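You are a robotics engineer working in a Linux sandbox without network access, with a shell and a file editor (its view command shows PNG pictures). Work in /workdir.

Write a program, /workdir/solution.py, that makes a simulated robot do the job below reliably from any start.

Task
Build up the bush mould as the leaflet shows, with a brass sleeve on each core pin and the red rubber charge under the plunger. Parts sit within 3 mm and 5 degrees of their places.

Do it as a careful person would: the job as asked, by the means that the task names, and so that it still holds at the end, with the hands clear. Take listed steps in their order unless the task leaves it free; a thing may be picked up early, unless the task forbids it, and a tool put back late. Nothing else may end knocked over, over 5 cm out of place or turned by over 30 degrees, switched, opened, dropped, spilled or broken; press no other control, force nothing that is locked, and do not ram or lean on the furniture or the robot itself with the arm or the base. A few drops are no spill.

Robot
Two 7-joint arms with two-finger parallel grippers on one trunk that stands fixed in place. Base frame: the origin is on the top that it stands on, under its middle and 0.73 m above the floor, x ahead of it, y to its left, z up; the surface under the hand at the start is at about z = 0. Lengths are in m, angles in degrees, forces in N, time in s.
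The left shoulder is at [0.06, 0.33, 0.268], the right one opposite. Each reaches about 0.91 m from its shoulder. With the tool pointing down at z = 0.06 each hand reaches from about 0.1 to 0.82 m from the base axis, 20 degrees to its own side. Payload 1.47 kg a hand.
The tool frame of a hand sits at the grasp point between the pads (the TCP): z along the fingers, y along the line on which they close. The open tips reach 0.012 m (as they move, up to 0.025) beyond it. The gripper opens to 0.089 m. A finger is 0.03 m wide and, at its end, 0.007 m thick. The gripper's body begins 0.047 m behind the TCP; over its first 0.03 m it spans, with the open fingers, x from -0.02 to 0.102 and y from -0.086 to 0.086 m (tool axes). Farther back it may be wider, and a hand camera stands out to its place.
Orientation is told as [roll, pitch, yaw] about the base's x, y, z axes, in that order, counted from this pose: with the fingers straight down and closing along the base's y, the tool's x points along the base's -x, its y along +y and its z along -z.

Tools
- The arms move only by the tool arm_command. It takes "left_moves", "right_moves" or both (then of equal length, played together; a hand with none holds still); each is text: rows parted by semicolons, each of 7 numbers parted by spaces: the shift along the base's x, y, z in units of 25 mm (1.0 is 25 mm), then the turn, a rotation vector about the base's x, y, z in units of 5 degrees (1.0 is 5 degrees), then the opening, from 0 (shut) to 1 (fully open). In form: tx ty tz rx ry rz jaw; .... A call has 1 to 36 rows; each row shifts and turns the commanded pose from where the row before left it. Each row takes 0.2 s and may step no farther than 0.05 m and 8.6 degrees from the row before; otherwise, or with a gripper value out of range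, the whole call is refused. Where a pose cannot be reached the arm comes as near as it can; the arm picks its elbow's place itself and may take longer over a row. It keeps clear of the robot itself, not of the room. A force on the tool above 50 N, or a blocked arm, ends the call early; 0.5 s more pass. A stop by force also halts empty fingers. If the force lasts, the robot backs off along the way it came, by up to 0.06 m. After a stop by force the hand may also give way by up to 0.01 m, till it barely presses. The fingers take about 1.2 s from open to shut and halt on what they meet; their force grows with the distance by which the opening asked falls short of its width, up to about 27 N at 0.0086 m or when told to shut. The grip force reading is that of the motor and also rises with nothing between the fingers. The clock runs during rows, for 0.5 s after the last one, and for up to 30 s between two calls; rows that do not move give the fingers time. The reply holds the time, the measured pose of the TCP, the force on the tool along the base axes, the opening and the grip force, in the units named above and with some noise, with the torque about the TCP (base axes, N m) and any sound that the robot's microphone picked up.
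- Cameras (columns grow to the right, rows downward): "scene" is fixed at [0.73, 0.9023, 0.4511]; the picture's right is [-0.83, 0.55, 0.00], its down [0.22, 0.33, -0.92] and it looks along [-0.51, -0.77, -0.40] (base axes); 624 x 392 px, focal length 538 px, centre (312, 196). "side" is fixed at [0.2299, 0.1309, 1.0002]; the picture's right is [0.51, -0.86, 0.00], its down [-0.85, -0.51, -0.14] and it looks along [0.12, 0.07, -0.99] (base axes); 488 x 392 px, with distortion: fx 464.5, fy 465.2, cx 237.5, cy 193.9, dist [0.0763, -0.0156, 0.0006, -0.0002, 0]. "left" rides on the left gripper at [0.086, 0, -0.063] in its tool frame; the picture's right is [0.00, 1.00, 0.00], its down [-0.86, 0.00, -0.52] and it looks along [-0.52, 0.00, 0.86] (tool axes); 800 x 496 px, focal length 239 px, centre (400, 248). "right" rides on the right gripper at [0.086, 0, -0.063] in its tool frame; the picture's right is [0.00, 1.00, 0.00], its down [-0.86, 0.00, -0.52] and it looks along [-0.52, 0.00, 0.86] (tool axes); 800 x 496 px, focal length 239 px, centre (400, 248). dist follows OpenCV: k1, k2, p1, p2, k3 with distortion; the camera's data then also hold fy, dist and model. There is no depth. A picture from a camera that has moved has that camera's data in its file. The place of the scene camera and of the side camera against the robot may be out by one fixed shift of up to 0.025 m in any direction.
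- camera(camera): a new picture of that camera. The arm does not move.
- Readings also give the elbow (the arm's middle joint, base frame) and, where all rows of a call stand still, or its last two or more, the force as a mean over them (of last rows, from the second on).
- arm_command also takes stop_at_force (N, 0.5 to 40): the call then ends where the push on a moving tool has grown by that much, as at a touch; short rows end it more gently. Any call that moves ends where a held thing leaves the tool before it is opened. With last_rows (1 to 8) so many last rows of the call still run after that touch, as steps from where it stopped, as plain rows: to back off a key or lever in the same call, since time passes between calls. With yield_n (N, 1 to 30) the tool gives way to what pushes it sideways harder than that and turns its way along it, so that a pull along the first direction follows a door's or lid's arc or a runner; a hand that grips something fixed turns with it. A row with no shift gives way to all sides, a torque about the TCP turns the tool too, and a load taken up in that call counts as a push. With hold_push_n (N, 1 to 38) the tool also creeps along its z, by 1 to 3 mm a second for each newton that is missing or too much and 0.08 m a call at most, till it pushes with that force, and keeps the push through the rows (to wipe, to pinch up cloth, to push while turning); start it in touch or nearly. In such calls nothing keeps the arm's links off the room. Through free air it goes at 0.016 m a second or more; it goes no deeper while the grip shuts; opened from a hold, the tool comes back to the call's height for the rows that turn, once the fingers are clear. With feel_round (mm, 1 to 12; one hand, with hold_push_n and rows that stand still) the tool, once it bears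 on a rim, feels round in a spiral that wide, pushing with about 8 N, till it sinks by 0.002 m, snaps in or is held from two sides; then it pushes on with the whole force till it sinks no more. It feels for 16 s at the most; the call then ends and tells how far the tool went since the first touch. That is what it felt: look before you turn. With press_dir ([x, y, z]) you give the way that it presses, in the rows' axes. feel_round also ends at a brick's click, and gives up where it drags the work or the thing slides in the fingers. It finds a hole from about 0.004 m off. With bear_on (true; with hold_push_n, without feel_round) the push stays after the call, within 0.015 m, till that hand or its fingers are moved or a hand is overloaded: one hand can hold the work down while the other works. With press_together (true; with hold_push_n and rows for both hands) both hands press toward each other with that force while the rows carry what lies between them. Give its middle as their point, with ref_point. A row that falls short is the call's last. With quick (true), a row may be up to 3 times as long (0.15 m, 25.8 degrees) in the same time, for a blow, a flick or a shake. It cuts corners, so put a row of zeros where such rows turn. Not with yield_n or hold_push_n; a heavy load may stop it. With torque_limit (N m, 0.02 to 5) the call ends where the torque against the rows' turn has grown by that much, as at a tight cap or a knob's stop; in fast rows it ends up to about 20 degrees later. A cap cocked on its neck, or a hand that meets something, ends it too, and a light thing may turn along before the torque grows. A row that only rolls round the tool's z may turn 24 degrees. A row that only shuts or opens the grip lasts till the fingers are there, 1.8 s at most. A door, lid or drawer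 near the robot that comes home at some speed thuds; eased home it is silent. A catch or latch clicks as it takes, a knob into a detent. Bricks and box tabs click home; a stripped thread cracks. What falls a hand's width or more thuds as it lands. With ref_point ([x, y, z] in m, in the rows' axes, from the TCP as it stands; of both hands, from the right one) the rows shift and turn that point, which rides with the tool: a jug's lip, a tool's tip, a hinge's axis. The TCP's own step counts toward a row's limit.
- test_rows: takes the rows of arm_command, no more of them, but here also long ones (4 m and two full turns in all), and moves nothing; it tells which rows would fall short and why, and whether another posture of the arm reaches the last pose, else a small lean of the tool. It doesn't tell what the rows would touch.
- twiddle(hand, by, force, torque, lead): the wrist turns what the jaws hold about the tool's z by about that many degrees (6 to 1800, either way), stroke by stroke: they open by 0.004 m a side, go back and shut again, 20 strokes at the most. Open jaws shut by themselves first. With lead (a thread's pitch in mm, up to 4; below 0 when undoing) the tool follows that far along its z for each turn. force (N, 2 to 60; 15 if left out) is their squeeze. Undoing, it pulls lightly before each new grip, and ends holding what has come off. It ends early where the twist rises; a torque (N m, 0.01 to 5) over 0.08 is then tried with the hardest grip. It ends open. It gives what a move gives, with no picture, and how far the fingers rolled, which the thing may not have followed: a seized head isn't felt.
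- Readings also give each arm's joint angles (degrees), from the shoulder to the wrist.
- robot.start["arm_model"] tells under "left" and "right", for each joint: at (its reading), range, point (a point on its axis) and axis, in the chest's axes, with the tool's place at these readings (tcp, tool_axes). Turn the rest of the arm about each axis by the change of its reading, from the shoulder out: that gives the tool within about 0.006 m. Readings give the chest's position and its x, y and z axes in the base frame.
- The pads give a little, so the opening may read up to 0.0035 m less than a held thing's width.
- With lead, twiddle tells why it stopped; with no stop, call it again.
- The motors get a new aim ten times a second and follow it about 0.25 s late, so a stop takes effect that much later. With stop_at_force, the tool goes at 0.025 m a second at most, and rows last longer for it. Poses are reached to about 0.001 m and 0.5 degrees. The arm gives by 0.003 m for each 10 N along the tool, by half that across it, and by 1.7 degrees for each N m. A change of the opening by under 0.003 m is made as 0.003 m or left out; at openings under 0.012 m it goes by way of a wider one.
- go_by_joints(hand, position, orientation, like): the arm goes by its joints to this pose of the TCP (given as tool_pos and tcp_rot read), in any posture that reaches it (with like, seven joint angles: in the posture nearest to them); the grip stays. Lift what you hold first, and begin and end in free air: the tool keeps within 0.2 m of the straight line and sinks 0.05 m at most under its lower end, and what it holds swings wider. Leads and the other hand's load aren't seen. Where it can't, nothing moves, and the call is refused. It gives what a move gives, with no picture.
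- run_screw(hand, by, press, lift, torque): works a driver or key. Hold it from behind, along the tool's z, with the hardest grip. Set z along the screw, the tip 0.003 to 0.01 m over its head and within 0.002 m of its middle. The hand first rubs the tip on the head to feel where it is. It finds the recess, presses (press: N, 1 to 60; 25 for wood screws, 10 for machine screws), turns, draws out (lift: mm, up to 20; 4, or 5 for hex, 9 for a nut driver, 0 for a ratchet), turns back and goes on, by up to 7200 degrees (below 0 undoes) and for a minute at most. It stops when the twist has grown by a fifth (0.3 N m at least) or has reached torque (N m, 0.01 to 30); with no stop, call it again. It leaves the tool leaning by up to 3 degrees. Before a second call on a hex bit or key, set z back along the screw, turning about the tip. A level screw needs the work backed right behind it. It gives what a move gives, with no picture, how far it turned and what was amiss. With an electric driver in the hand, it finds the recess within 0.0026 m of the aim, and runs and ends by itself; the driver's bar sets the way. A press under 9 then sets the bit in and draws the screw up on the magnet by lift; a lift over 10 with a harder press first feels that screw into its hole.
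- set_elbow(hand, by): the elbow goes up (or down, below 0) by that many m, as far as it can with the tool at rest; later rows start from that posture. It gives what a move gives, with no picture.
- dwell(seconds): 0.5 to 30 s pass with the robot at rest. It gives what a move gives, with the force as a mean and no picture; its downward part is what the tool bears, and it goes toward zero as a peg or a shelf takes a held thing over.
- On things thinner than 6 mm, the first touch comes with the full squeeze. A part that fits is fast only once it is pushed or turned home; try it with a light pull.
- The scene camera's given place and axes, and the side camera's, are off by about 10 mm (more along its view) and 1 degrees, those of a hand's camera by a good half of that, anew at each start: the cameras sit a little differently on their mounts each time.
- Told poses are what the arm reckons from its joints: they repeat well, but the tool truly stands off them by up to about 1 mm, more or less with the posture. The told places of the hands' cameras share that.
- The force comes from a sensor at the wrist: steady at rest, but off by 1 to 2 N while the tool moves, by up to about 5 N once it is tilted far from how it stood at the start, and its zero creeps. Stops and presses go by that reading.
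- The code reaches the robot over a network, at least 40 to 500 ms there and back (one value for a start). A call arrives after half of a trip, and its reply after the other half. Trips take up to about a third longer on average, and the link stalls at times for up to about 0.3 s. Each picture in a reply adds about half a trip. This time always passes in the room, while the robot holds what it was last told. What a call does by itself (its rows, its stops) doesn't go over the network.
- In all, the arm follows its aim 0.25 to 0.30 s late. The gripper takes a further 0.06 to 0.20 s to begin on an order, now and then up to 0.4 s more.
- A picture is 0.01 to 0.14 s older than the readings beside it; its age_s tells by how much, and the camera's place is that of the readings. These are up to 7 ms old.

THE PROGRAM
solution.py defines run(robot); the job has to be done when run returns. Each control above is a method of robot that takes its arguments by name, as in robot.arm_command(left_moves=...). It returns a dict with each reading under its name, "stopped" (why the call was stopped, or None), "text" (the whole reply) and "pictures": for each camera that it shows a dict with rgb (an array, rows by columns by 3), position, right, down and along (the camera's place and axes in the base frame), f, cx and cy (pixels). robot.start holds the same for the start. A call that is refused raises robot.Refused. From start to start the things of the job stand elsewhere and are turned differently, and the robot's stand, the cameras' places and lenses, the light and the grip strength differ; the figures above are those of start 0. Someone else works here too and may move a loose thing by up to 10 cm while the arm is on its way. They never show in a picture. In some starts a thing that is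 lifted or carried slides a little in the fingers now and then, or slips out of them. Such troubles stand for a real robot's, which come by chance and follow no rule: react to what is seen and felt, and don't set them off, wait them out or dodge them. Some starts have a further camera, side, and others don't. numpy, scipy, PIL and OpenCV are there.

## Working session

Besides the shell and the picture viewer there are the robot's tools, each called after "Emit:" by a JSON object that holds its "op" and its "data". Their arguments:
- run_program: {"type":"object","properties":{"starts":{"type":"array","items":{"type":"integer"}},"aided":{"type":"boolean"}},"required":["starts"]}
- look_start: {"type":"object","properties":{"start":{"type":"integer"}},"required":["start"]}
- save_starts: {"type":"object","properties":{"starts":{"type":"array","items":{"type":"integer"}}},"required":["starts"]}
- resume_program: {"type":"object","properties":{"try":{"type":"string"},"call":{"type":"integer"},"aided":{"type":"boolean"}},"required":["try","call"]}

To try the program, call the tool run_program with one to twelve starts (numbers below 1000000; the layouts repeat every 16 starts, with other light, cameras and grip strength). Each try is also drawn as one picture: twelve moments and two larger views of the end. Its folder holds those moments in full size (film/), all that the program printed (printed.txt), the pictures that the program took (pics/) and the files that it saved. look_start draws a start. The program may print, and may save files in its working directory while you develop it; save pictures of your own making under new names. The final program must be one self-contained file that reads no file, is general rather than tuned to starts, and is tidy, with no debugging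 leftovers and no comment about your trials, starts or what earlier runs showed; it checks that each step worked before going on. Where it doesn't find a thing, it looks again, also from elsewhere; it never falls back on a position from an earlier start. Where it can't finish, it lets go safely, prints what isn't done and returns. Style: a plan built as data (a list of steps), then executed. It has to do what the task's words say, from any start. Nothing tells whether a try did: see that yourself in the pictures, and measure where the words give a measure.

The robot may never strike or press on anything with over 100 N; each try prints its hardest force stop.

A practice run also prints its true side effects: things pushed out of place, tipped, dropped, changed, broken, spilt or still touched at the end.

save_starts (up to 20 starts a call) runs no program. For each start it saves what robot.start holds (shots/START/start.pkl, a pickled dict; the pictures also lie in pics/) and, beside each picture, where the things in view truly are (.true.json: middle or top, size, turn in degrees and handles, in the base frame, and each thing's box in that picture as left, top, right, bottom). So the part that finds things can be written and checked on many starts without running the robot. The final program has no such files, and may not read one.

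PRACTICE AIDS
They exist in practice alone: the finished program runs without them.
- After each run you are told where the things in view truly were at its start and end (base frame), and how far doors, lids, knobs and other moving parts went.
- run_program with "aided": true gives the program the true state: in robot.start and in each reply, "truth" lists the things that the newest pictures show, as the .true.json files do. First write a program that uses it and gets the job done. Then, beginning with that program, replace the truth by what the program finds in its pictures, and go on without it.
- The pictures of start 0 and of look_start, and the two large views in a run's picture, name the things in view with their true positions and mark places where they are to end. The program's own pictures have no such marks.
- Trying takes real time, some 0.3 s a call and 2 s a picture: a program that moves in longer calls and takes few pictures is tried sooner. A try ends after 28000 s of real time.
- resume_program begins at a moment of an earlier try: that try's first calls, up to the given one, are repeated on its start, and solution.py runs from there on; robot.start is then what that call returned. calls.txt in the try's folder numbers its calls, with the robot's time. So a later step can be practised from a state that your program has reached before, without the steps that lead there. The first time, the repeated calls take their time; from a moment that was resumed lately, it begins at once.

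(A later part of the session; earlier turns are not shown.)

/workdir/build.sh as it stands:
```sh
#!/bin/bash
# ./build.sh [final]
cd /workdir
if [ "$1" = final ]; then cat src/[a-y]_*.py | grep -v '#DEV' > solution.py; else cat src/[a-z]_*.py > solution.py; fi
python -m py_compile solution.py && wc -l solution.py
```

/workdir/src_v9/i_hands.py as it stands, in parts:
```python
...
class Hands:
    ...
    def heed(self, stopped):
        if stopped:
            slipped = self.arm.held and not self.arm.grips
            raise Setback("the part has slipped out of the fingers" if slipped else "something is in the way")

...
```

View /workdir/runs/042_start2015/film.png

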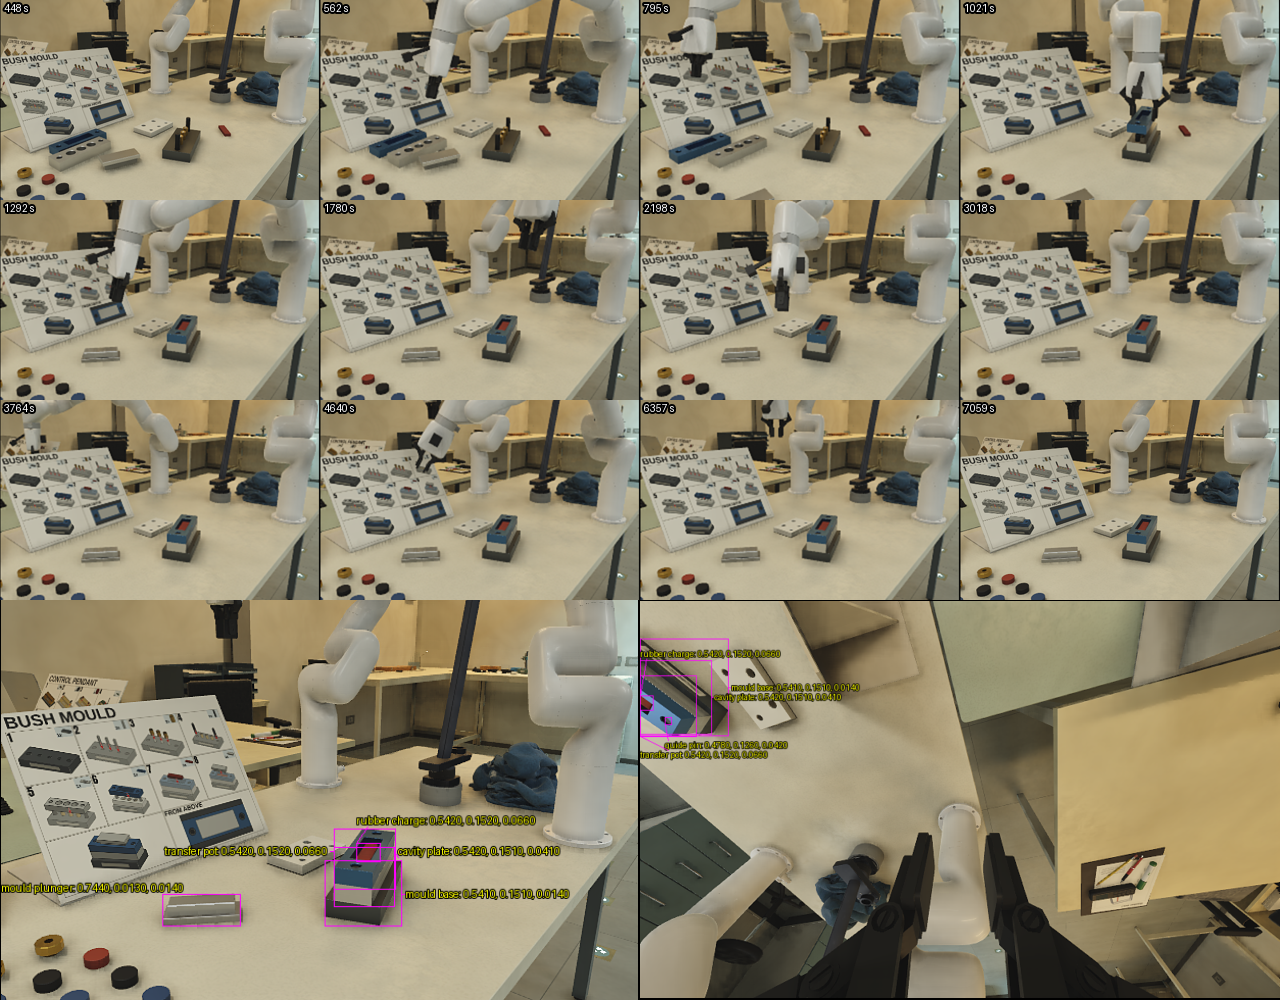

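```bash
cd /workdir; for d in runs/0[23]*; do if [ -f $d/printed.txt ] && grep -q "built\|Not done" $d/printed.txt; then n=$(grep -vc "built" $d/printed.txt); [ $n -gt 0 ] && echo "$(basename $d): $(grep -v built $d/printed.txt | sed 's/the part has slipped out of the fingers/SLIP/; s/the part isn.t in the fingers/NOTIN/; s/isn.t where it was/moved/' | uniq -c | awk '{$1=($1>1?$1"x":""); print}' | cut -c1-60 | head -6 | tr '\n' ';')"; fi; done | tail -70
```

```text
025_start61:  cavity plate: SLIP;
026_start64:  sleeve 2: SLIP; guide pin 1: SLIP;
026_start65:  sleeve 1: the brass sleeve moved; plunger: SLIP;
026_start66:  guide pin 2: SLIP; cavity plate: the cavity plate moved; rubber charge: SLIP;
026_start67:  sleeve 2: SLIP;2x guide pin 1: SLIP; transfer pot: SLIP;
026_start68:  core pin 1: SLIP; guide pin 2: SLIP; cavity plate: SLIP;
026_start69:  transfer pot: SLIP;
027_start74:  sleeve 1: the brass sleeve moved; plunger: SLIP;
027_start76:  sleeve 1: the brass sleeve moved;
027_start79:  sleeve 1: the brass sleeve moved;
028_start1001:  sleeve 1: SLIP;
028_start1003:  sleeve 3: SLIP; sleeve 3: the brass sleeve moved;
028_start1004:  core pin 2: SLIP; cavity plate: SLIP;
028_start1006:  rubber charge: there is no room for the hand;
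028_start1009:  core pin 3: SLIP; plunger: SLIP;
029_start1003:  sleeve 2: SLIP; cavity plate: it doesn't go in;
029_start1011:  sleeve 1: the brass sleeve moved;
034_start80:  transfer pot: SLIP; rubber charge: SLIP;
034_start81:  cavity plate: SLIP;
034_start82:  sleeve 2: the brass sleeve moved;
034_start83:  cavity plate: the cavity plate moved;
035_start88:  core pin 3: SLIP; cavity plate: the cavity plate moved;
035_start89: 2x cavity plate: SLIP;
035_start91:  sleeve 1: SLIP; guide pin 1: SLIP; transfer pot: SLIP; plunger: it doesn't go in;
035_start92:  guide pin 2: SLIP;
035_start95: 2x core pin 1: SLIP;
038_start2000:  sleeve 2: SLIP;
038_start2001:  sleeve 2: SLIP;
038_start2002:  guide pin 2: SLIP;2x cavity plate: SLIP; plunger: the plunger moved;
038_start2003:  rubber charge: SLIP;
038_start2005:  rubber charge: the rubber charge moved;
038_start2006:  sleeve 3: SLIP; rubber charge: the rubber charge moved;
038_start2007:  sleeve 3: the brass sleeve moved;
039_start2008:  core pin 3: SLIP; core pin 3: the core pin moved;
039_start2011:  core pin 2: SLIP; guide pin 1: SLIP;
039_start2012:  sleeve 1: the brass sleeve moved; guide pin 1: SLIP; rubber charge: there is no room for the hand;
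039_start2013: 2x sleeve 1: SLIP; sleeve 2: SLIP; guide pin 2: SLIP;
039_start2014:  sleeve 2: the brass sleeve moved; rubber charge: SLIP;
039_start2015:  cavity plate: the cavity plate moved;11x cavity plate: there is no way to grip it; Not done: cavity plate, transfer pot, rubber charge, plunge;
```

```bash
cd /workdir; cat src/e_sight.py; sed -n 270,303p runs/042*/log.txt | cut -c1-200; cat tmp/resume.py; cat src/z_dev.py
```

```text
# ---------------------------------------------------------------------------------------------------
# Seeing: fitting known outlines to the pictures of the hand cameras
# ---------------------------------------------------------------------------------------------------

def spread(x, y, z, roll, pitch, yaw):
    """How far a pose may be off, in millimetres and degrees."""
    return np.r_[np.array([x, y, z]) * MM, np.radians([roll, pitch, yaw])]


STANDING = spread(15, 15, 0.5, 0.2, 0.2, 8)
STANDING_ROD = spread(15, 15, 0.5, 0.2, 0.2, 0.01)
LEANING_ROD = spread(15, 15, 10, 0.01, 20, 8)
CAMERA_MOUNT = spread(6, 6, 8, 0.6, 0.6, 0.6)


class View:
    """A picture of a hand camera, with the hand's state when it was taken."""

    def __init__(self, picture, arm):
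        self.arm, self.tool, self.opening, self.load = arm, arm.tool, arm.opening, arm.load
        self.focal, self.centre = picture["f"], np.array([picture["cx"], picture["cy"]]) - 0.5
        self.image = cv2.GaussianBlur(picture["rgb"].astype(np.float32), (0, 0), 0.7)
        self.size = np.array(self.image.shape[1::-1])
        log_view(self, picture)  #DEV

    @property
    def camera(self):
        return self.tool @ self.arm.mount

    def project(self, points):
        """Pixels of points, and which of them lie in the picture."""
        local = apply(inverse(self.camera), points)
        pixels = local[..., :2] / np.maximum(local[..., 2:], 1e-3) * self.focal + self.centre
        return pixels, (local[..., 2] > 0.058) & ((pixels > 3) & (pixels < self.size - 4)).all(-1)

    def behind_hand(self, points, grown=1.5 * MM):
        back = inverse(self.tool)
        eye, points = apply(back, self.camera[:3, 3]), apply(back, points)
        hidden = np.zeros(len(points), bool)
        for low, high in finger_boxes(self.opening) + [PALM_BOX]:
            hidden |= crosses_box(eye, points, np.array(low) - grown, np.array(high) + grown)
        return hidden

    def covered(self, points, grown=1.5 * MM):
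        """Which points lie behind the hand or what it holds."""
        hidden = self.behind_hand(points, grown)
        return hidden | self.load.hides(self.camera[:3, 3], points, grown) if self.load else hidden

    def sample(self, pixels):
        pixels = pixels.astype(np.float32)
        return cv2.remap(self.image, pixels[..., 0], pixels[..., 1], cv2.INTER_LINEAR, borderMode=cv2.BORDER_REPLICATE)

    def visible_edges(self, thing, scene):
        """The unhidden outline of a thing: its points, their pixels, the normals there, the darker sides."""
        eye = self.camera[:3, 3]
        step = np.clip(5 * np.linalg.norm(thing.middle - eye) / self.focal, 0.002, 0.008)
        points, directions, dark_left = outline(thing.shape, apply(inverse(thing.pose), eye), step)
        points, directions = apply(thing.pose, points), directions @ thing.pose[:3, :3].T
        pixels, seen = self.project(points)
        run = self.project(points + 0.1 * MM * directions)[0] - pixels
        seen &= np.linalg.norm(run, axis=1) > 0.3 * 0.1 * MM * self.focal / np.linalg.norm(points - eye, axis=1)
        if seen.any():
            seen &= ~(self.behind_hand(points, 0.5 * MM) if thing is self.arm.held else self.covered(points))
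            if not (thing.shape.radius or thing.shape.rounding):
                seen &= ~thing.hides(eye, points)
            for other in scene:
                if other not in (thing, self.arm.held) and np.linalg.norm(other.middle - thing.middle) < 0.2:
                    seen &= ~other.hides(eye, points)
        normals = unit(run[seen])[:, ::-1] * (-1, 1)
        return points[seen], pixels[seen], normals, dark_left[seen]

    def find_edges(self, pixels, normals, dark_left, reach):
        """How far along each normal the likeliest edge lies, and how plain it is (0 to 1)."""
        offsets = np.arange(-2 * reach - 1.5, 2 * reach + 1.6, 0.5)
        lines = pixels[:, None] + offsets[:, None] * normals[:, None]
        sideways = normals[:, None, ::-1] * (1, -1)
        profile = sum(self.sample(lines + side * sideways) for side in (-1.2, 0, 1.2)) / 3
        change = profile[:, 2:] - profile[:, :-2]
        slope = np.linalg.norm(change, axis=2)
        before, here, after = slope[:, :-2], slope[:, 1:-1], slope[:, 2:]
        contrast = here / (profile[:, 2:-2].mean(2) + 60)
        plain = contrast ** 2 / (contrast ** 2 + 0.035 ** 2) * ((here >= before) & (here > after))
        plain *= ~dark_left[:, None] | (change[:, 1:-1].sum(2) > 0)
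        places = offsets[2:-2] + 0.25 * (before - after) / np.minimum(before - 2 * here + after, -1e-6)
        liking = plain * np.minimum(contrast, 0.4) ** 0.3 * np.exp(-0.5 * (offsets[2:-2] / reach) ** 2)
        best = np.arange(len(pixels)), liking.argmax(1)
        return np.where(plain[best] > 0, places[best], 0), plain[best]


@dataclass
class Unknown:
    """Things that move as one, with the pivot and the spread of their doubtful pose."""
    things: list
    pivot: np.ndarray
    spread: np.ndarray
    moved: np.ndarray = field(default_factory=lambda: np.zeros(6))

    def move(self, step):
        motion = self.pivot @ twist(step) @ inverse(self.pivot)
        self.pivot, self.moved = motion @ self.pivot, self.moved + step
        for thing in self.things:
            thing.pose = motion @ thing.pose


def resting(things):
    """The doubt about a group that rests on something level."""
    root = things[0]
    return Unknown(things, pose(*root.middle[:2], root.pose[2, 3], heading(root.pose)),
                   STANDING_ROD if root.shape.radius and root.upright else STANDING)


def fit(views, unknowns, scene=(), reach=6.0, calibrate=None):
    """Draws the outlines of things onto the edges in pictures; an arm's camera mount may be fitted as well."""
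    count = 6 * len(unknowns) + 6
    stiffness = np.concatenate([unknown.spread for unknown in unknowns] + [CAMERA_MOUNT]) ** -2.0
    mount_moved = np.zeros(6)
    for reach in np.r_[np.geomspace(reach, 1.2, 2 + int(2 * np.log2(reach))), 1.2]:
        rates, misses, weights = [], [], []
        for (index, unknown), view in itertools.product(enumerate(unknowns), views):
            for thing in unknown.things:
                points, pixels, normals, dark_left = view.visible_edges(thing, scene)
                if len(points) < 4:
                    continue
                miss, plain = view.find_edges(pixels, normals, dark_left, reach)
                local = apply(inverse(view.camera), points)
                pull = np.c_[normals * view.focal, -((pixels - view.centre) * normals).sum(1)] / local[:, 2:]
                turned = pull @ view.camera[:3, :3].T @ unknown.pivot[:3, :3]
                rate, levers = np.zeros((len(points), count)), apply(inverse(unknown.pivot), points)
                rate[:, 6 * index:6 * index + 6] = np.c_[turned, np.cross(levers, turned)]
                if view.arm is calibrate:
                    rate[:, -6:] = -np.c_[pull, np.cross(local, pull)]
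                rates.append(rate)
                misses.append(miss)
                weights.append(plain)
        if not rates:
            return
        rates, misses, weights = np.vstack(rates), np.concatenate(misses), np.concatenate(weights)
        moved, step = np.concatenate([unknown.moved for unknown in unknowns] + [mount_moved]), np.zeros(count)
        for scale in np.array([1.0, 0.7, 0.5, 0.4, 0.4]) * reach:
            trust = weights / (1 + ((misses - rates @ step) / scale) ** 2) ** 2 / (1 + reach / 2) ** 2
            step = np.linalg.solve(rates.T @ (rates * trust[:, None]) + np.diag(stiffness),
                                   rates.T @ (trust * misses) - stiffness * moved)
        for index, unknown in enumerate(unknowns):
            unknown.move(step[6 * index:6 * index + 6])
        if calibrate:
            calibrate.mount, mount_moved = calibrate.mount @ twist(step[-6:]), mount_moved + step[-6:]


def support(views, things, scene=()):
    """The share of the things' visible outlines that lies on edges in the pictures, in both directions alike."""
    total, count = 0.0, 4
    for view in views:
        met, expected = np.zeros((2, 2)), 0.5 * np.eye(2)
        for thing in things:
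            _, pixels, normals, dark_left = view.visible_edges(thing, scene)
            if len(pixels):
                miss, plain = view.find_edges(pixels, normals, dark_left, 1.0)
                met += normals.T @ (normals * (plain * np.exp(-0.5 * miss ** 2))[:, None])
                expected += normals.T @ normals
        total += (np.trace(expected) - 1) * np.sqrt(max(np.linalg.det(met), 0) / np.linalg.det(expected))
        count += np.trace(expected) - 1
    return float(total / count)


def move_group(things, frame):
    motion = frame @ inverse(things[0].pose)
    for thing in things:
        thing.pose = motion @ thing.pose


def best_fit(views, things, scene, pivot, doubt, starts, reach, solids=()):
    """Fits a group from several starts about a pivot; keeps the best result outside the solids, gives its support."""
    before, results = things[0].pose, []
    for start in starts:
        move_group(things, pivot @ start @ inverse(pivot) @ before)
        fit(views, [Unknown(things, pivot @ start, doubt)], scene, reach)
        possible = not any(things[0].overlaps(solid) for solid in solids)
        results.append((support(views, things, scene) if possible else 0.0, things[0].pose))
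    share, frame = max(results, key=lambda result: result[0])
    move_group(things, frame)
    return share


def fit_resting(views, things, scene, starts, reach=4.0, solids=()):
    """Fits a group by moving it along the level face that it rests on; gives its support."""
    before, doubt = things[0].pose, resting(things)
    share = best_fit(views, things, scene, doubt.pivot, doubt.spread, starts, reach, solids)
    after = things[0].pose @ inverse(before) @ doubt.pivot
    move_group(things, pose(*after[:2, 3], doubt.pivot[2, 3], heading(after)) @ inverse(doubt.pivot) @ before)
    return share


def fit_leaning(views, rod, scene, solids):
    """Fits a lying rod as one that leans on something, with either end down; gives its support."""
    shape, middle = rod.shape, rod.middle
    starts = [pose(z=shape.radius + shape.height / 2 * abs(np.sin(np.radians(slope))) - middle[2], pitch=slope)
              for slope in (-45, -30, -15, 15, 30, 45)]
    pivot = pose(*middle, bearing_of(rod.pose[:, 2]))
    share = best_fit(views, [rod], scene, pivot, LEANING_ROD, starts, 5.0, solids)
    rod.pose = pose(*rod.middle, bearing_of(rod.pose[:, 2]), tilt(rod.pose)) @ pose(z=-shape.height / 2)
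    return share if rod.bottom > -0.003 else 0.0


    1092.6 r (311.2 -397.1 399.6 | 165.1 0.0 0.1) F[0.1, 0.1, -0.1] T[0.0, 0.02, -0.01] w30.0 g0 j[-5, 122, 5] 
    1101.3 l (814.7 332.5 159.2 | 174.0 24.6 -0.3) F[-0.9, -0.7, 0.7] T[0.11, -0.07, 0.03] w56.1 g0 j[12, 72, -2] 
    1104.2 l (868.1 204.8 124.8 | 164.3 27.9 -0.2) F[-0.8, -0.7, 0.7] T[0.12, -0.05, 0.05] w56.1 g0 j[13, 45, -4] 
    view 60
    1107.9 l (867.2 204.7 68.7 | 164.9 28.3 0.1) F[-0.7, -0.9, 0.9] T[0.15, -0.02, 0.05] w56.1 g0 j[13, 47, -4] 
    view 61
   doubt plunger 0.64 (882.4 200.5 0.0 | 163.6 0.0 0.0)
   search plunger [882, 201, 14]u 0.64*0.57 [921, 223, 13]u 0.30*0.49 [954, 83, 14]u 0.16*0.50
    1110.8 l (867.0 205.8 68.6 | 163.5 27.8 -0.2) F[-0.8, -0.9, 0.7] T[0.14, -0.05, 0.06] w56.1 g0 j[13, 46, -6] 
    1112.4 l (867.0 205.1 68.8 | 163.9 27.9 0.6) F[-0.7, -0.8, 0.9] T[0.13, -0.03, 0.05] w56.1 g0 j[14, 46, -6] 
    1115.2 l (867.0 204.6 41.3 | 163.6 28.2 0.1) F[-0.7, -0.7, 0.8] T[0.11, -0.03, 0.04] w56.1 g0 j[13, 46, -6] 
at pick (-0.4 0.4 0.8 | 0.0 0.2 -0.1)
    view 62
   doubt plunger 0.64 (882.3 200.1 0.0 | 164.3 0.0 0.0)
   search plunger [883, 201, 14]u 0.64*0.49 [921, 223, 14]u 0.31*0.49 [958, 201, 14]u 0.15*0.47
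    1118.5 l (867.1 204.6 41.4 | 163.6 28.2 0.1) F[-0.2, -0.9, 0.9] T[0.11, -0.11, 0.04] w42.0 g27 j[13, 46, -6] 
    1121.3 l (866.7 204.1 139.5 | 163.5 28.1 -0.3) F[-0.7, -0.8, -2.0] T[0.13, -0.02, 0.04] w42.0 g27 j[13, 46, -6] 
    view 63
hold (0.64, '(-0.0 -0.3 -0.1 | 0.3 0.0 0.0)') (0.89, '(-0.0 -0.2 -0.9 | 0.3 0.9 -0.0)') (0.9, '(-0.6 -0.1 -1.7 | 0.1 -1.0 -0.1)')
    1124.4 l (680.0 94.8 143.4 | -173.9 28.3 -0.2) F[-0.9, -0.9, 0.7] T[0.12, -0.04, 0.04] w11.1 g2 j[-6, 102, 50] stopped in row 9 (left hand): the held thing left the tool; the commanded pose is now
SOUND ['heard: thud']
STOPPED stopped in row 9 (left hand): the held thing left the tool; the commanded pose is now the measured one
SETBACK the part has slipped out of the fingers
    1126.2 l (680.0 94.9 143.3 | -173.9 28.3 -0.3) F[-0.9, -0.8, 0.7] T[0.12, -0.06, 0.03] w19.9 g0 j[-6, 102, 50] 
    1129.0 l (656.2 47.6 180.2 | 159.8 -0.1 -0.1) F[-0.8, -0.7, 0.7] T[0.09, -0.12, 0.0] w19.9 g0 j[11, 65, 9] 
    view 64
    1133.1 l (723.2 107.7 170.4 | 70.0 0.1 -14.8) F[-0.9, -0.7, 0.8] T[0.11, -0.1, 0.03] w19.9 g0 j[26, 77, -81] 
    view 65
elbow
    1134.5 l (723.3 107.9 170.5 | 70.0 0.1 -14.8) F[-0.7, -0.5, 0.7] T[0.09, -0.07, 0.01] w19.9 g0 j[14, 78, -86] 
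    1140.9 l (632.1 98.5 160.0 | -110.2 0.0 0.2) F[-0.7, -0.6, 0.6] T[0.09, -0.12, -0.01] w19.9 g0 j[-18, 84, 86] 
    view 66
in socket plunger (-1.5 -0.8 1.0 | 0.8 1.2 -0.1) 0.34 (-0.2 -1.6 4.0 | -0.4 -2.4 0.5) 0.38
seek plunger [746, 5, 13]u 0.40*0.55 [541, 150, 84]uS 0.34*0.60 [744, 24, 14]u 0.38*0.51
# usage: resume.py RUN "log text" [steps]   -> appends a state-restoring run() to the dev build; prints the call number
import sys,pickle,re,base64,glob,subprocess,numpy as np
run,text=sys.argv[1:3];count=int(sys.argv[3]) if len(sys.argv)>3 else 99
d=glob.glob(f'/workdir/runs/*{run}')[-1];L=open(d+'/log.txt').read().splitlines()
k=next(i for i,l in enumerate(L) if text in l)
t=[float(m.group(1)) for l in L[:k] if (m:=re.match(r' +([\d.]+) [lr] ',l))][-1]
last={m.group(1):1 for l in L[:k] if (m:=re.match(r' +[\d.]+ ([lr]) ',l))};who=[m.group(1) for l in L[:k] if (m:=re.match(r' +[\d.]+ ([lr]) ',l))][-1]
vi=next(int(l.split()[1]) for l in L[k:] if l.startswith('    view')) if any(l.startswith('    view') for l in L[k:]) else -1
M=pickle.load(open(d+'/views.pkl','rb'));m=M[vi]
call=[int(l.split()[0]) for l in open(d+'/calls.txt') if l[0].isdigit() and float(l.split()[1])<=t+0.06 and 'camera' not in l][-1]
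st=pickle.load(open('/workdir/shots/0/start.pkl','rb'))
for p in st['pictures'].values(): p.pop('rgb')
st={k:v for k,v in st.items() if k not in('text','truth')}
state=dict(start=st,scene=m['scene'],who=who,arms={x['arm']:x['mount'] for x in M[:vi%len(M)]})
subprocess.run('/workdir/build.sh')
open('/workdir/solution.py','a').write(f'''

def real_run(robot):
    import base64, types
    S = pickle.loads(base64.b64decode({base64.b64encode(pickle.dumps(state))!r}))
    fake = types.SimpleNamespace(**{{n: getattr(robot, n) for n in ("arm_command", "camera", "go_by_joints", "set_elbow", "dwell", "Refused")}}, start=S["start"])
    job = Job(fake); start_log(job); bench = job.bench
    free = list(bench.things)
    for name, frame, holder, held in S["scene"]:
        thing = next(t for t in free if t.shape.name == name); free.remove(thing)
        thing.pose, thing.holder = frame, {{"base": bench.base, "pin block": bench.block, None: None}}[holder]
    for thing in free: thing.holder = None
    bench.missing = free
    grid = np.mgrid[0.2:0.6:0.02, -0.05:0.45:0.02].reshape(2, -1).T
    bench.spots = np.c_[grid, np.full(len(grid), 0.2)]
    for arm in job.hands.arms:
        arm.read(robot.start); arm.jaw = arm.opening / FULL_OPENING
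        if arm.name in S["arms"]:
            arm.mount, arm.calibrated = S["arms"][arm.name], True
        if arm.name[0] == S["who"]: job.hands.arm = arm
    if "HOOK" in globals(): HOOK(job)
    job.carry_out(PLAN[:len(PLAN) - len(bench.undone(PLAN)) + {count}])
    print("left:", [step.title for step in bench.undone(PLAN)])
    job.withdraw()
''')
print('try',d.split('/')[-1],'call',call,'time',t)


import pickle, time, traceback
LOG = {"job": None, "views": [], "file": None, "truth": None, "last": {}}
TRUE_NAMES = {"mould base": "base", "mould plunger": "plunger", "mould leaflet": "leaflet"}


def show(frame):
    import warnings; warnings.simplefilter("ignore")
    return "(%.1f %.1f %.1f | %.1f %.1f %.1f)" % (*frame[:3, 3] * 1000, *Rotation.from_matrix(frame[:3, :3]).as_euler("ZYX", degrees=True))


def log(*words):
    if LOG["file"] is None:
        LOG["file"] = open("log.txt", "w")
    LOG["file"].write(" ".join("%.2f" % w if isinstance(w, float) and abs(w) > .1 else str(w) for w in words) + "\n")
    LOG["file"].flush()


def log_sightings(tag, thing, found):
    log(tag, thing.shape.name, *["%s%s%s %.2f*%.2f" % ((Thing(thing.shape, f.pose).middle * 1000).round().astype(int).tolist(), "u" if tilt(f.pose) < 20 else "l", "S" if f.holder else "", f.support, f.score) for f in found[:3]])


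def start_log(job):
    LOG["job"] = job


def log_reply(arm, reply):
    log("    %.1f %s %s F%s T%s w%.1f g%.0f j%s %s" % (reply["time_s"], arm.name[0], show(arm.tool @ DOWN), arm.force.round(1).tolist(),
        np.round(reply[arm.name + "_ft_torque"], 2).tolist(), arm.opening * 1000, arm.squeeze, arm.angles[[2, 3, 6]].round().astype(int).tolist(), (reply["stopped"] or "")[:160]))
    sounds = [l for l in reply.get("text", "").splitlines() if "sound" in l.lower() or "heard" in l.lower()]
    if sounds: log("SOUND", sounds)
    if reply["stopped"] and "as much as was asked" not in reply["stopped"]: log("STOPPED", reply["stopped"][:200])


def true_things():
    truth = LOG["truth"] or []
    return truth.get("things", []) if isinstance(truth, dict) else truth


def log_hold(view):
    near = [t for t in true_things() if TRUE_NAMES.get(t["name"], t["name"]) == view.load.shape.name]
    if near:
        t = min(near, key=lambda t: np.linalg.norm(np.array(t["centre"]) - view.load.middle))
        log("   true-est", ((np.array(t["centre"]) - view.load.middle) @ view.tool[:3, :3] * 1000).round(1).tolist(), "tilt true", t["tilt"], "est %.1f" % tilt(view.load.pose))


def log_view(view, picture):
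    job = LOG["job"]
    index = len(LOG["views"])
    LOG["views"].append(dict(pic={k: v for k, v in picture.items() if k != "rgb"}, arm=view.arm.name, tool=view.tool, mount=view.arm.mount, opening=view.opening,
                             scene=[(t.shape.name, t.pose, t.holder and t.holder.shape.name, t is view.arm.held) for t in job.bench.scene], hold=view.arm.hold, firm=view.arm.firm_hold, truth=true_things()))
    log("    view", index)
    pickle.dump(LOG["views"], open("views.pkl", "wb"))


class Spy:
    def __init__(self, robot):
        self.robot = robot

    def __getattr__(self, name):
        return getattr(self.robot, name)

    def camera(self, **args):
        reply = self.robot.camera(**args)
        LOG["truth"] = reply.get("truth")
        return reply


real_run = run


def run(robot):
    try:
        real_run(Spy(robot))
    except Exception:
        log(traceback.format_exc())
        print(traceback.format_exc()[-300:])
```

```bash
cd /workdir; python - <<'E'
from PIL import Image, ImageDraw
W,H=416,261
m=Image.new('RGB',(W*4,H*4))
for s in range(16):
    im=Image.open(f'shots/{s}/pics/000_scene.png').convert('RGB').resize((W,H),Image.LANCZOS)
    ImageDraw.Draw(im).text((4,4),str(s),fill=(255,255,0))
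    m.paste(im,((s%4)*W,(s//4)*H))
m.save('tmp/scenes16.png')
E
cat tmp/dev.py; cat tmp/ed.py; cat tmp/harness.py; cat tmp/hook_2015.py
```

```text
import sys,pickle,glob,time,types
sys.path.insert(0,'/workdir/tmp')
from plot import things as truth_things
from sv import survey
def log_reply(*a): pass
def log_view(v,p): v.rgb=p['rgb']
def log(*a): pass
def log_sightings(*a): pass
def show(f): return ""
for f in sorted(glob.glob('/workdir/src/[a-h]_*.py')): exec(compile(open(f).read(),f,'exec'))
np.set_printoptions(precision=3,suppress=True,linewidth=170)
NAMES={'mould base':BASE,'cavity plate':PLATE,'transfer pot':POT,'rubber charge':CHARGE,'mould plunger':PLUNGER,'mould leaflet':LEAFLET,'pin block':BLOCK,'brass sleeve':SLEEVE,'core pin':CORE_PIN,'guide pin':GUIDE_PIN}
def true_scene(l):
    out=[]
    for t in truth_things(l):
        if t['name'] in NAMES:
            s=NAMES[t['name']];yaw=t['yaw']
            out.append(Thing(s,pose(*t['centre'][:2],t['foot_top_z'][0],yaw)))
    return out
def survey_views(l):
    arm=types.SimpleNamespace(mount=np.eye(4),held=None,hold=None);V=[]
    for s in survey(l):
        arm.mount=inverse(s['tool'])@camera_pose(s['pic']);arm.tool=s['tool'];arm.load=None;arm.opening=s['opening'];V.append(View(s['pic'],arm));V[-1].rgb=s['pic']['rgb']
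    return arm,V
def draw(v,things,scene=(),k=2):
    im=cv2.resize(v.rgb,None,fx=k,fy=k,interpolation=cv2.INTER_CUBIC)
    for t in things:
        P,q,n,dk=v.visible_edges(t,scene)
        for p,d in zip(q,dk): cv2.circle(im,tuple(((p+.5)*k*16-8).astype(int)),12,(255,0,255) if d else (0,255,0),-1,cv2.LINE_AA,4)
    return im
def mstr(m): return f"{m[:3,3]*1000} {Rotation.from_matrix(m[:3,:3]).as_rotvec(degrees=True)}"
SH={s.name:s for s in NAMES.values()}
class Replay:
    def __init__(s,run):
        s.dir=glob.glob(f'/workdir/runs/*{run}')[-1];s.meta=pickle.load(open(s.dir+'/views.pkl','rb'))
        s.files=sorted((f for f in glob.glob(s.dir+'/pics/*.png') if not f.split('/')[-1].startswith('000_')),key=lambda f:int(f.split('/')[-1].split('_')[0]))
    def get(s,i):
        m=s.meta[i];arm=types.SimpleNamespace(mount=m['lens']@m['mount'] if 'lens' in m else m['mount'],tool=m['tool'] if 'tool' in m else camera_pose(m['pic'])@inverse(m['lens']),load=None,opening=m['opening'],name=m['arm'],held=None,hold=None)
        v=View(dict(m['pic'],rgb=cv2.imread(s.files[i])[...,::-1].copy()),arm);sc=[];held=None
        for n,p,h,hd in m['scene']:
            sc.append(Thing(SH[n],p,h))
            if hd: held=sc[-1];held.pose=v.tool@m['hold']
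        for t in sc: t.holder=next((o for o in sc if o.shape.name==t.holder),None)
        if held: arm.held=held;arm.hold=m['hold'];v.load=Thing(held.shape,held.pose)
        return v,sc,held
def crop(im,k=2,box=(230,60,570,400)): return im[box[1]*k:box[3]*k,box[0]*k:box[2]*k]
def tile(ims,n,path='/workdir/tmp/a.png'):
    ims=list(ims)
    while len(ims)%n: ims.append(0*ims[0])
    cv2.imwrite(path,np.vstack([np.hstack(ims[i:i+n]) for i in range(0,len(ims),n)])[...,::-1])
def show(f): return "(%.1f %.1f %.1f | %.1f %.1f %.1f)" % (*f[:3,3]*1000,*Rotation.from_matrix(f[:3,:3]).as_euler("ZYX",degrees=True))
def sub(path, old, new, n=1):
    path='/workdir/src/'+path
    s=open(path).read()
    assert s.count(old)==n, (path, old, s.count(old))
    open(path,'w').write(s.replace(old,new))
def between(path, start, end, new):
    path='/workdir/src/'+path
    s=open(path).read()
    assert s.count(start)==1,(start,s.count(start))
    i=s.index(start);j=s.index(end,i+1) if end else len(s)
    open(path,'w').write(s[:i]+new+s[j:])
# usage: harness.py LAYOUT STEPS_DONE [hookfile]  -> dev build that sets its state from the true layout
import sys,subprocess,base64
args=sys.argv[1:]
exec(open('/workdir/tmp/mc2.py').read().split("if __name__=='__main__':\n    l=15")[0])
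l,done=int(args[0]),int(args[1]);job=make(l,done);b=job.bench
st=pickle.load(open('/workdir/shots/0/start.pkl','rb'))
for p in st['pictures'].values(): p.pop('rgb')
st={k:v for k,v in st.items() if k not in('text','truth')}
state=dict(start=st,things=[(t.pose,None if t.holder is None else b.things.index(t.holder)) for t in b.things],spots=spots(l).astype(np.float32))
subprocess.run('/workdir/build.sh')
open('/workdir/solution.py','a').write(f'''

def real_run(robot):
    import base64, types
    S = pickle.loads(base64.b64decode({base64.b64encode(pickle.dumps(state))!r}))
    fake = types.SimpleNamespace(**{{n: getattr(robot, n) for n in ("arm_command", "camera", "go_by_joints", "set_elbow", "dwell", "Refused")}}, start=S["start"])
    job = Job(fake); start_log(job); bench = job.bench
    for thing, (frame, holder) in zip(bench.things, S["things"]):
        thing.pose, thing.holder = frame, None if holder is None else bench.things[holder]
    bench.missing, bench.spots = [], S["spots"]
    for arm in job.hands.arms:
        arm.read(robot.start); arm.jaw = arm.opening / FULL_OPENING
    plain = job.slide
    def slide(thing, targets, floor=0.0):
        print("slide", thing.shape.name, show(thing.pose), "to", show(targets[0]) if targets else None); log("SLIDE")
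        plain(thing, targets, floor); log("SLID")
        print("  tool", job.hands.arm.name, show(job.hands.arm.tool @ DOWN))
        job.take_stock(); print("  now", show(thing.pose))
    job.slide = slide
    HOOK(job)
    print("left:", [step.title for step in bench.undone(PLAN)])
    job.withdraw()

'''+open(args[2]).read())
def HOOK(job):
    of = lambda shape: next(t for t in job.bench.things if t.shape is shape)
    of(PLATE).pose = pose(.773, -.038, 0, 180)
    job.hands.engage(job.hands.left)
    job.slide(of(PLATE), job.roomier_places(of(PLATE), upright_grips(PLATE, PLAN[8].tips)))
    for shape, at in ((PLUNGER, (.885, .2)), (POT, (.79, -.115))):
        try:
            job.slide(of(shape), [pose(*at, 0, heading(of(shape).pose))])
        except Setback as setback:
            print("hook:", setback); job.take_stock()
    print("--- plan"); job.carry_out(PLAN)
```

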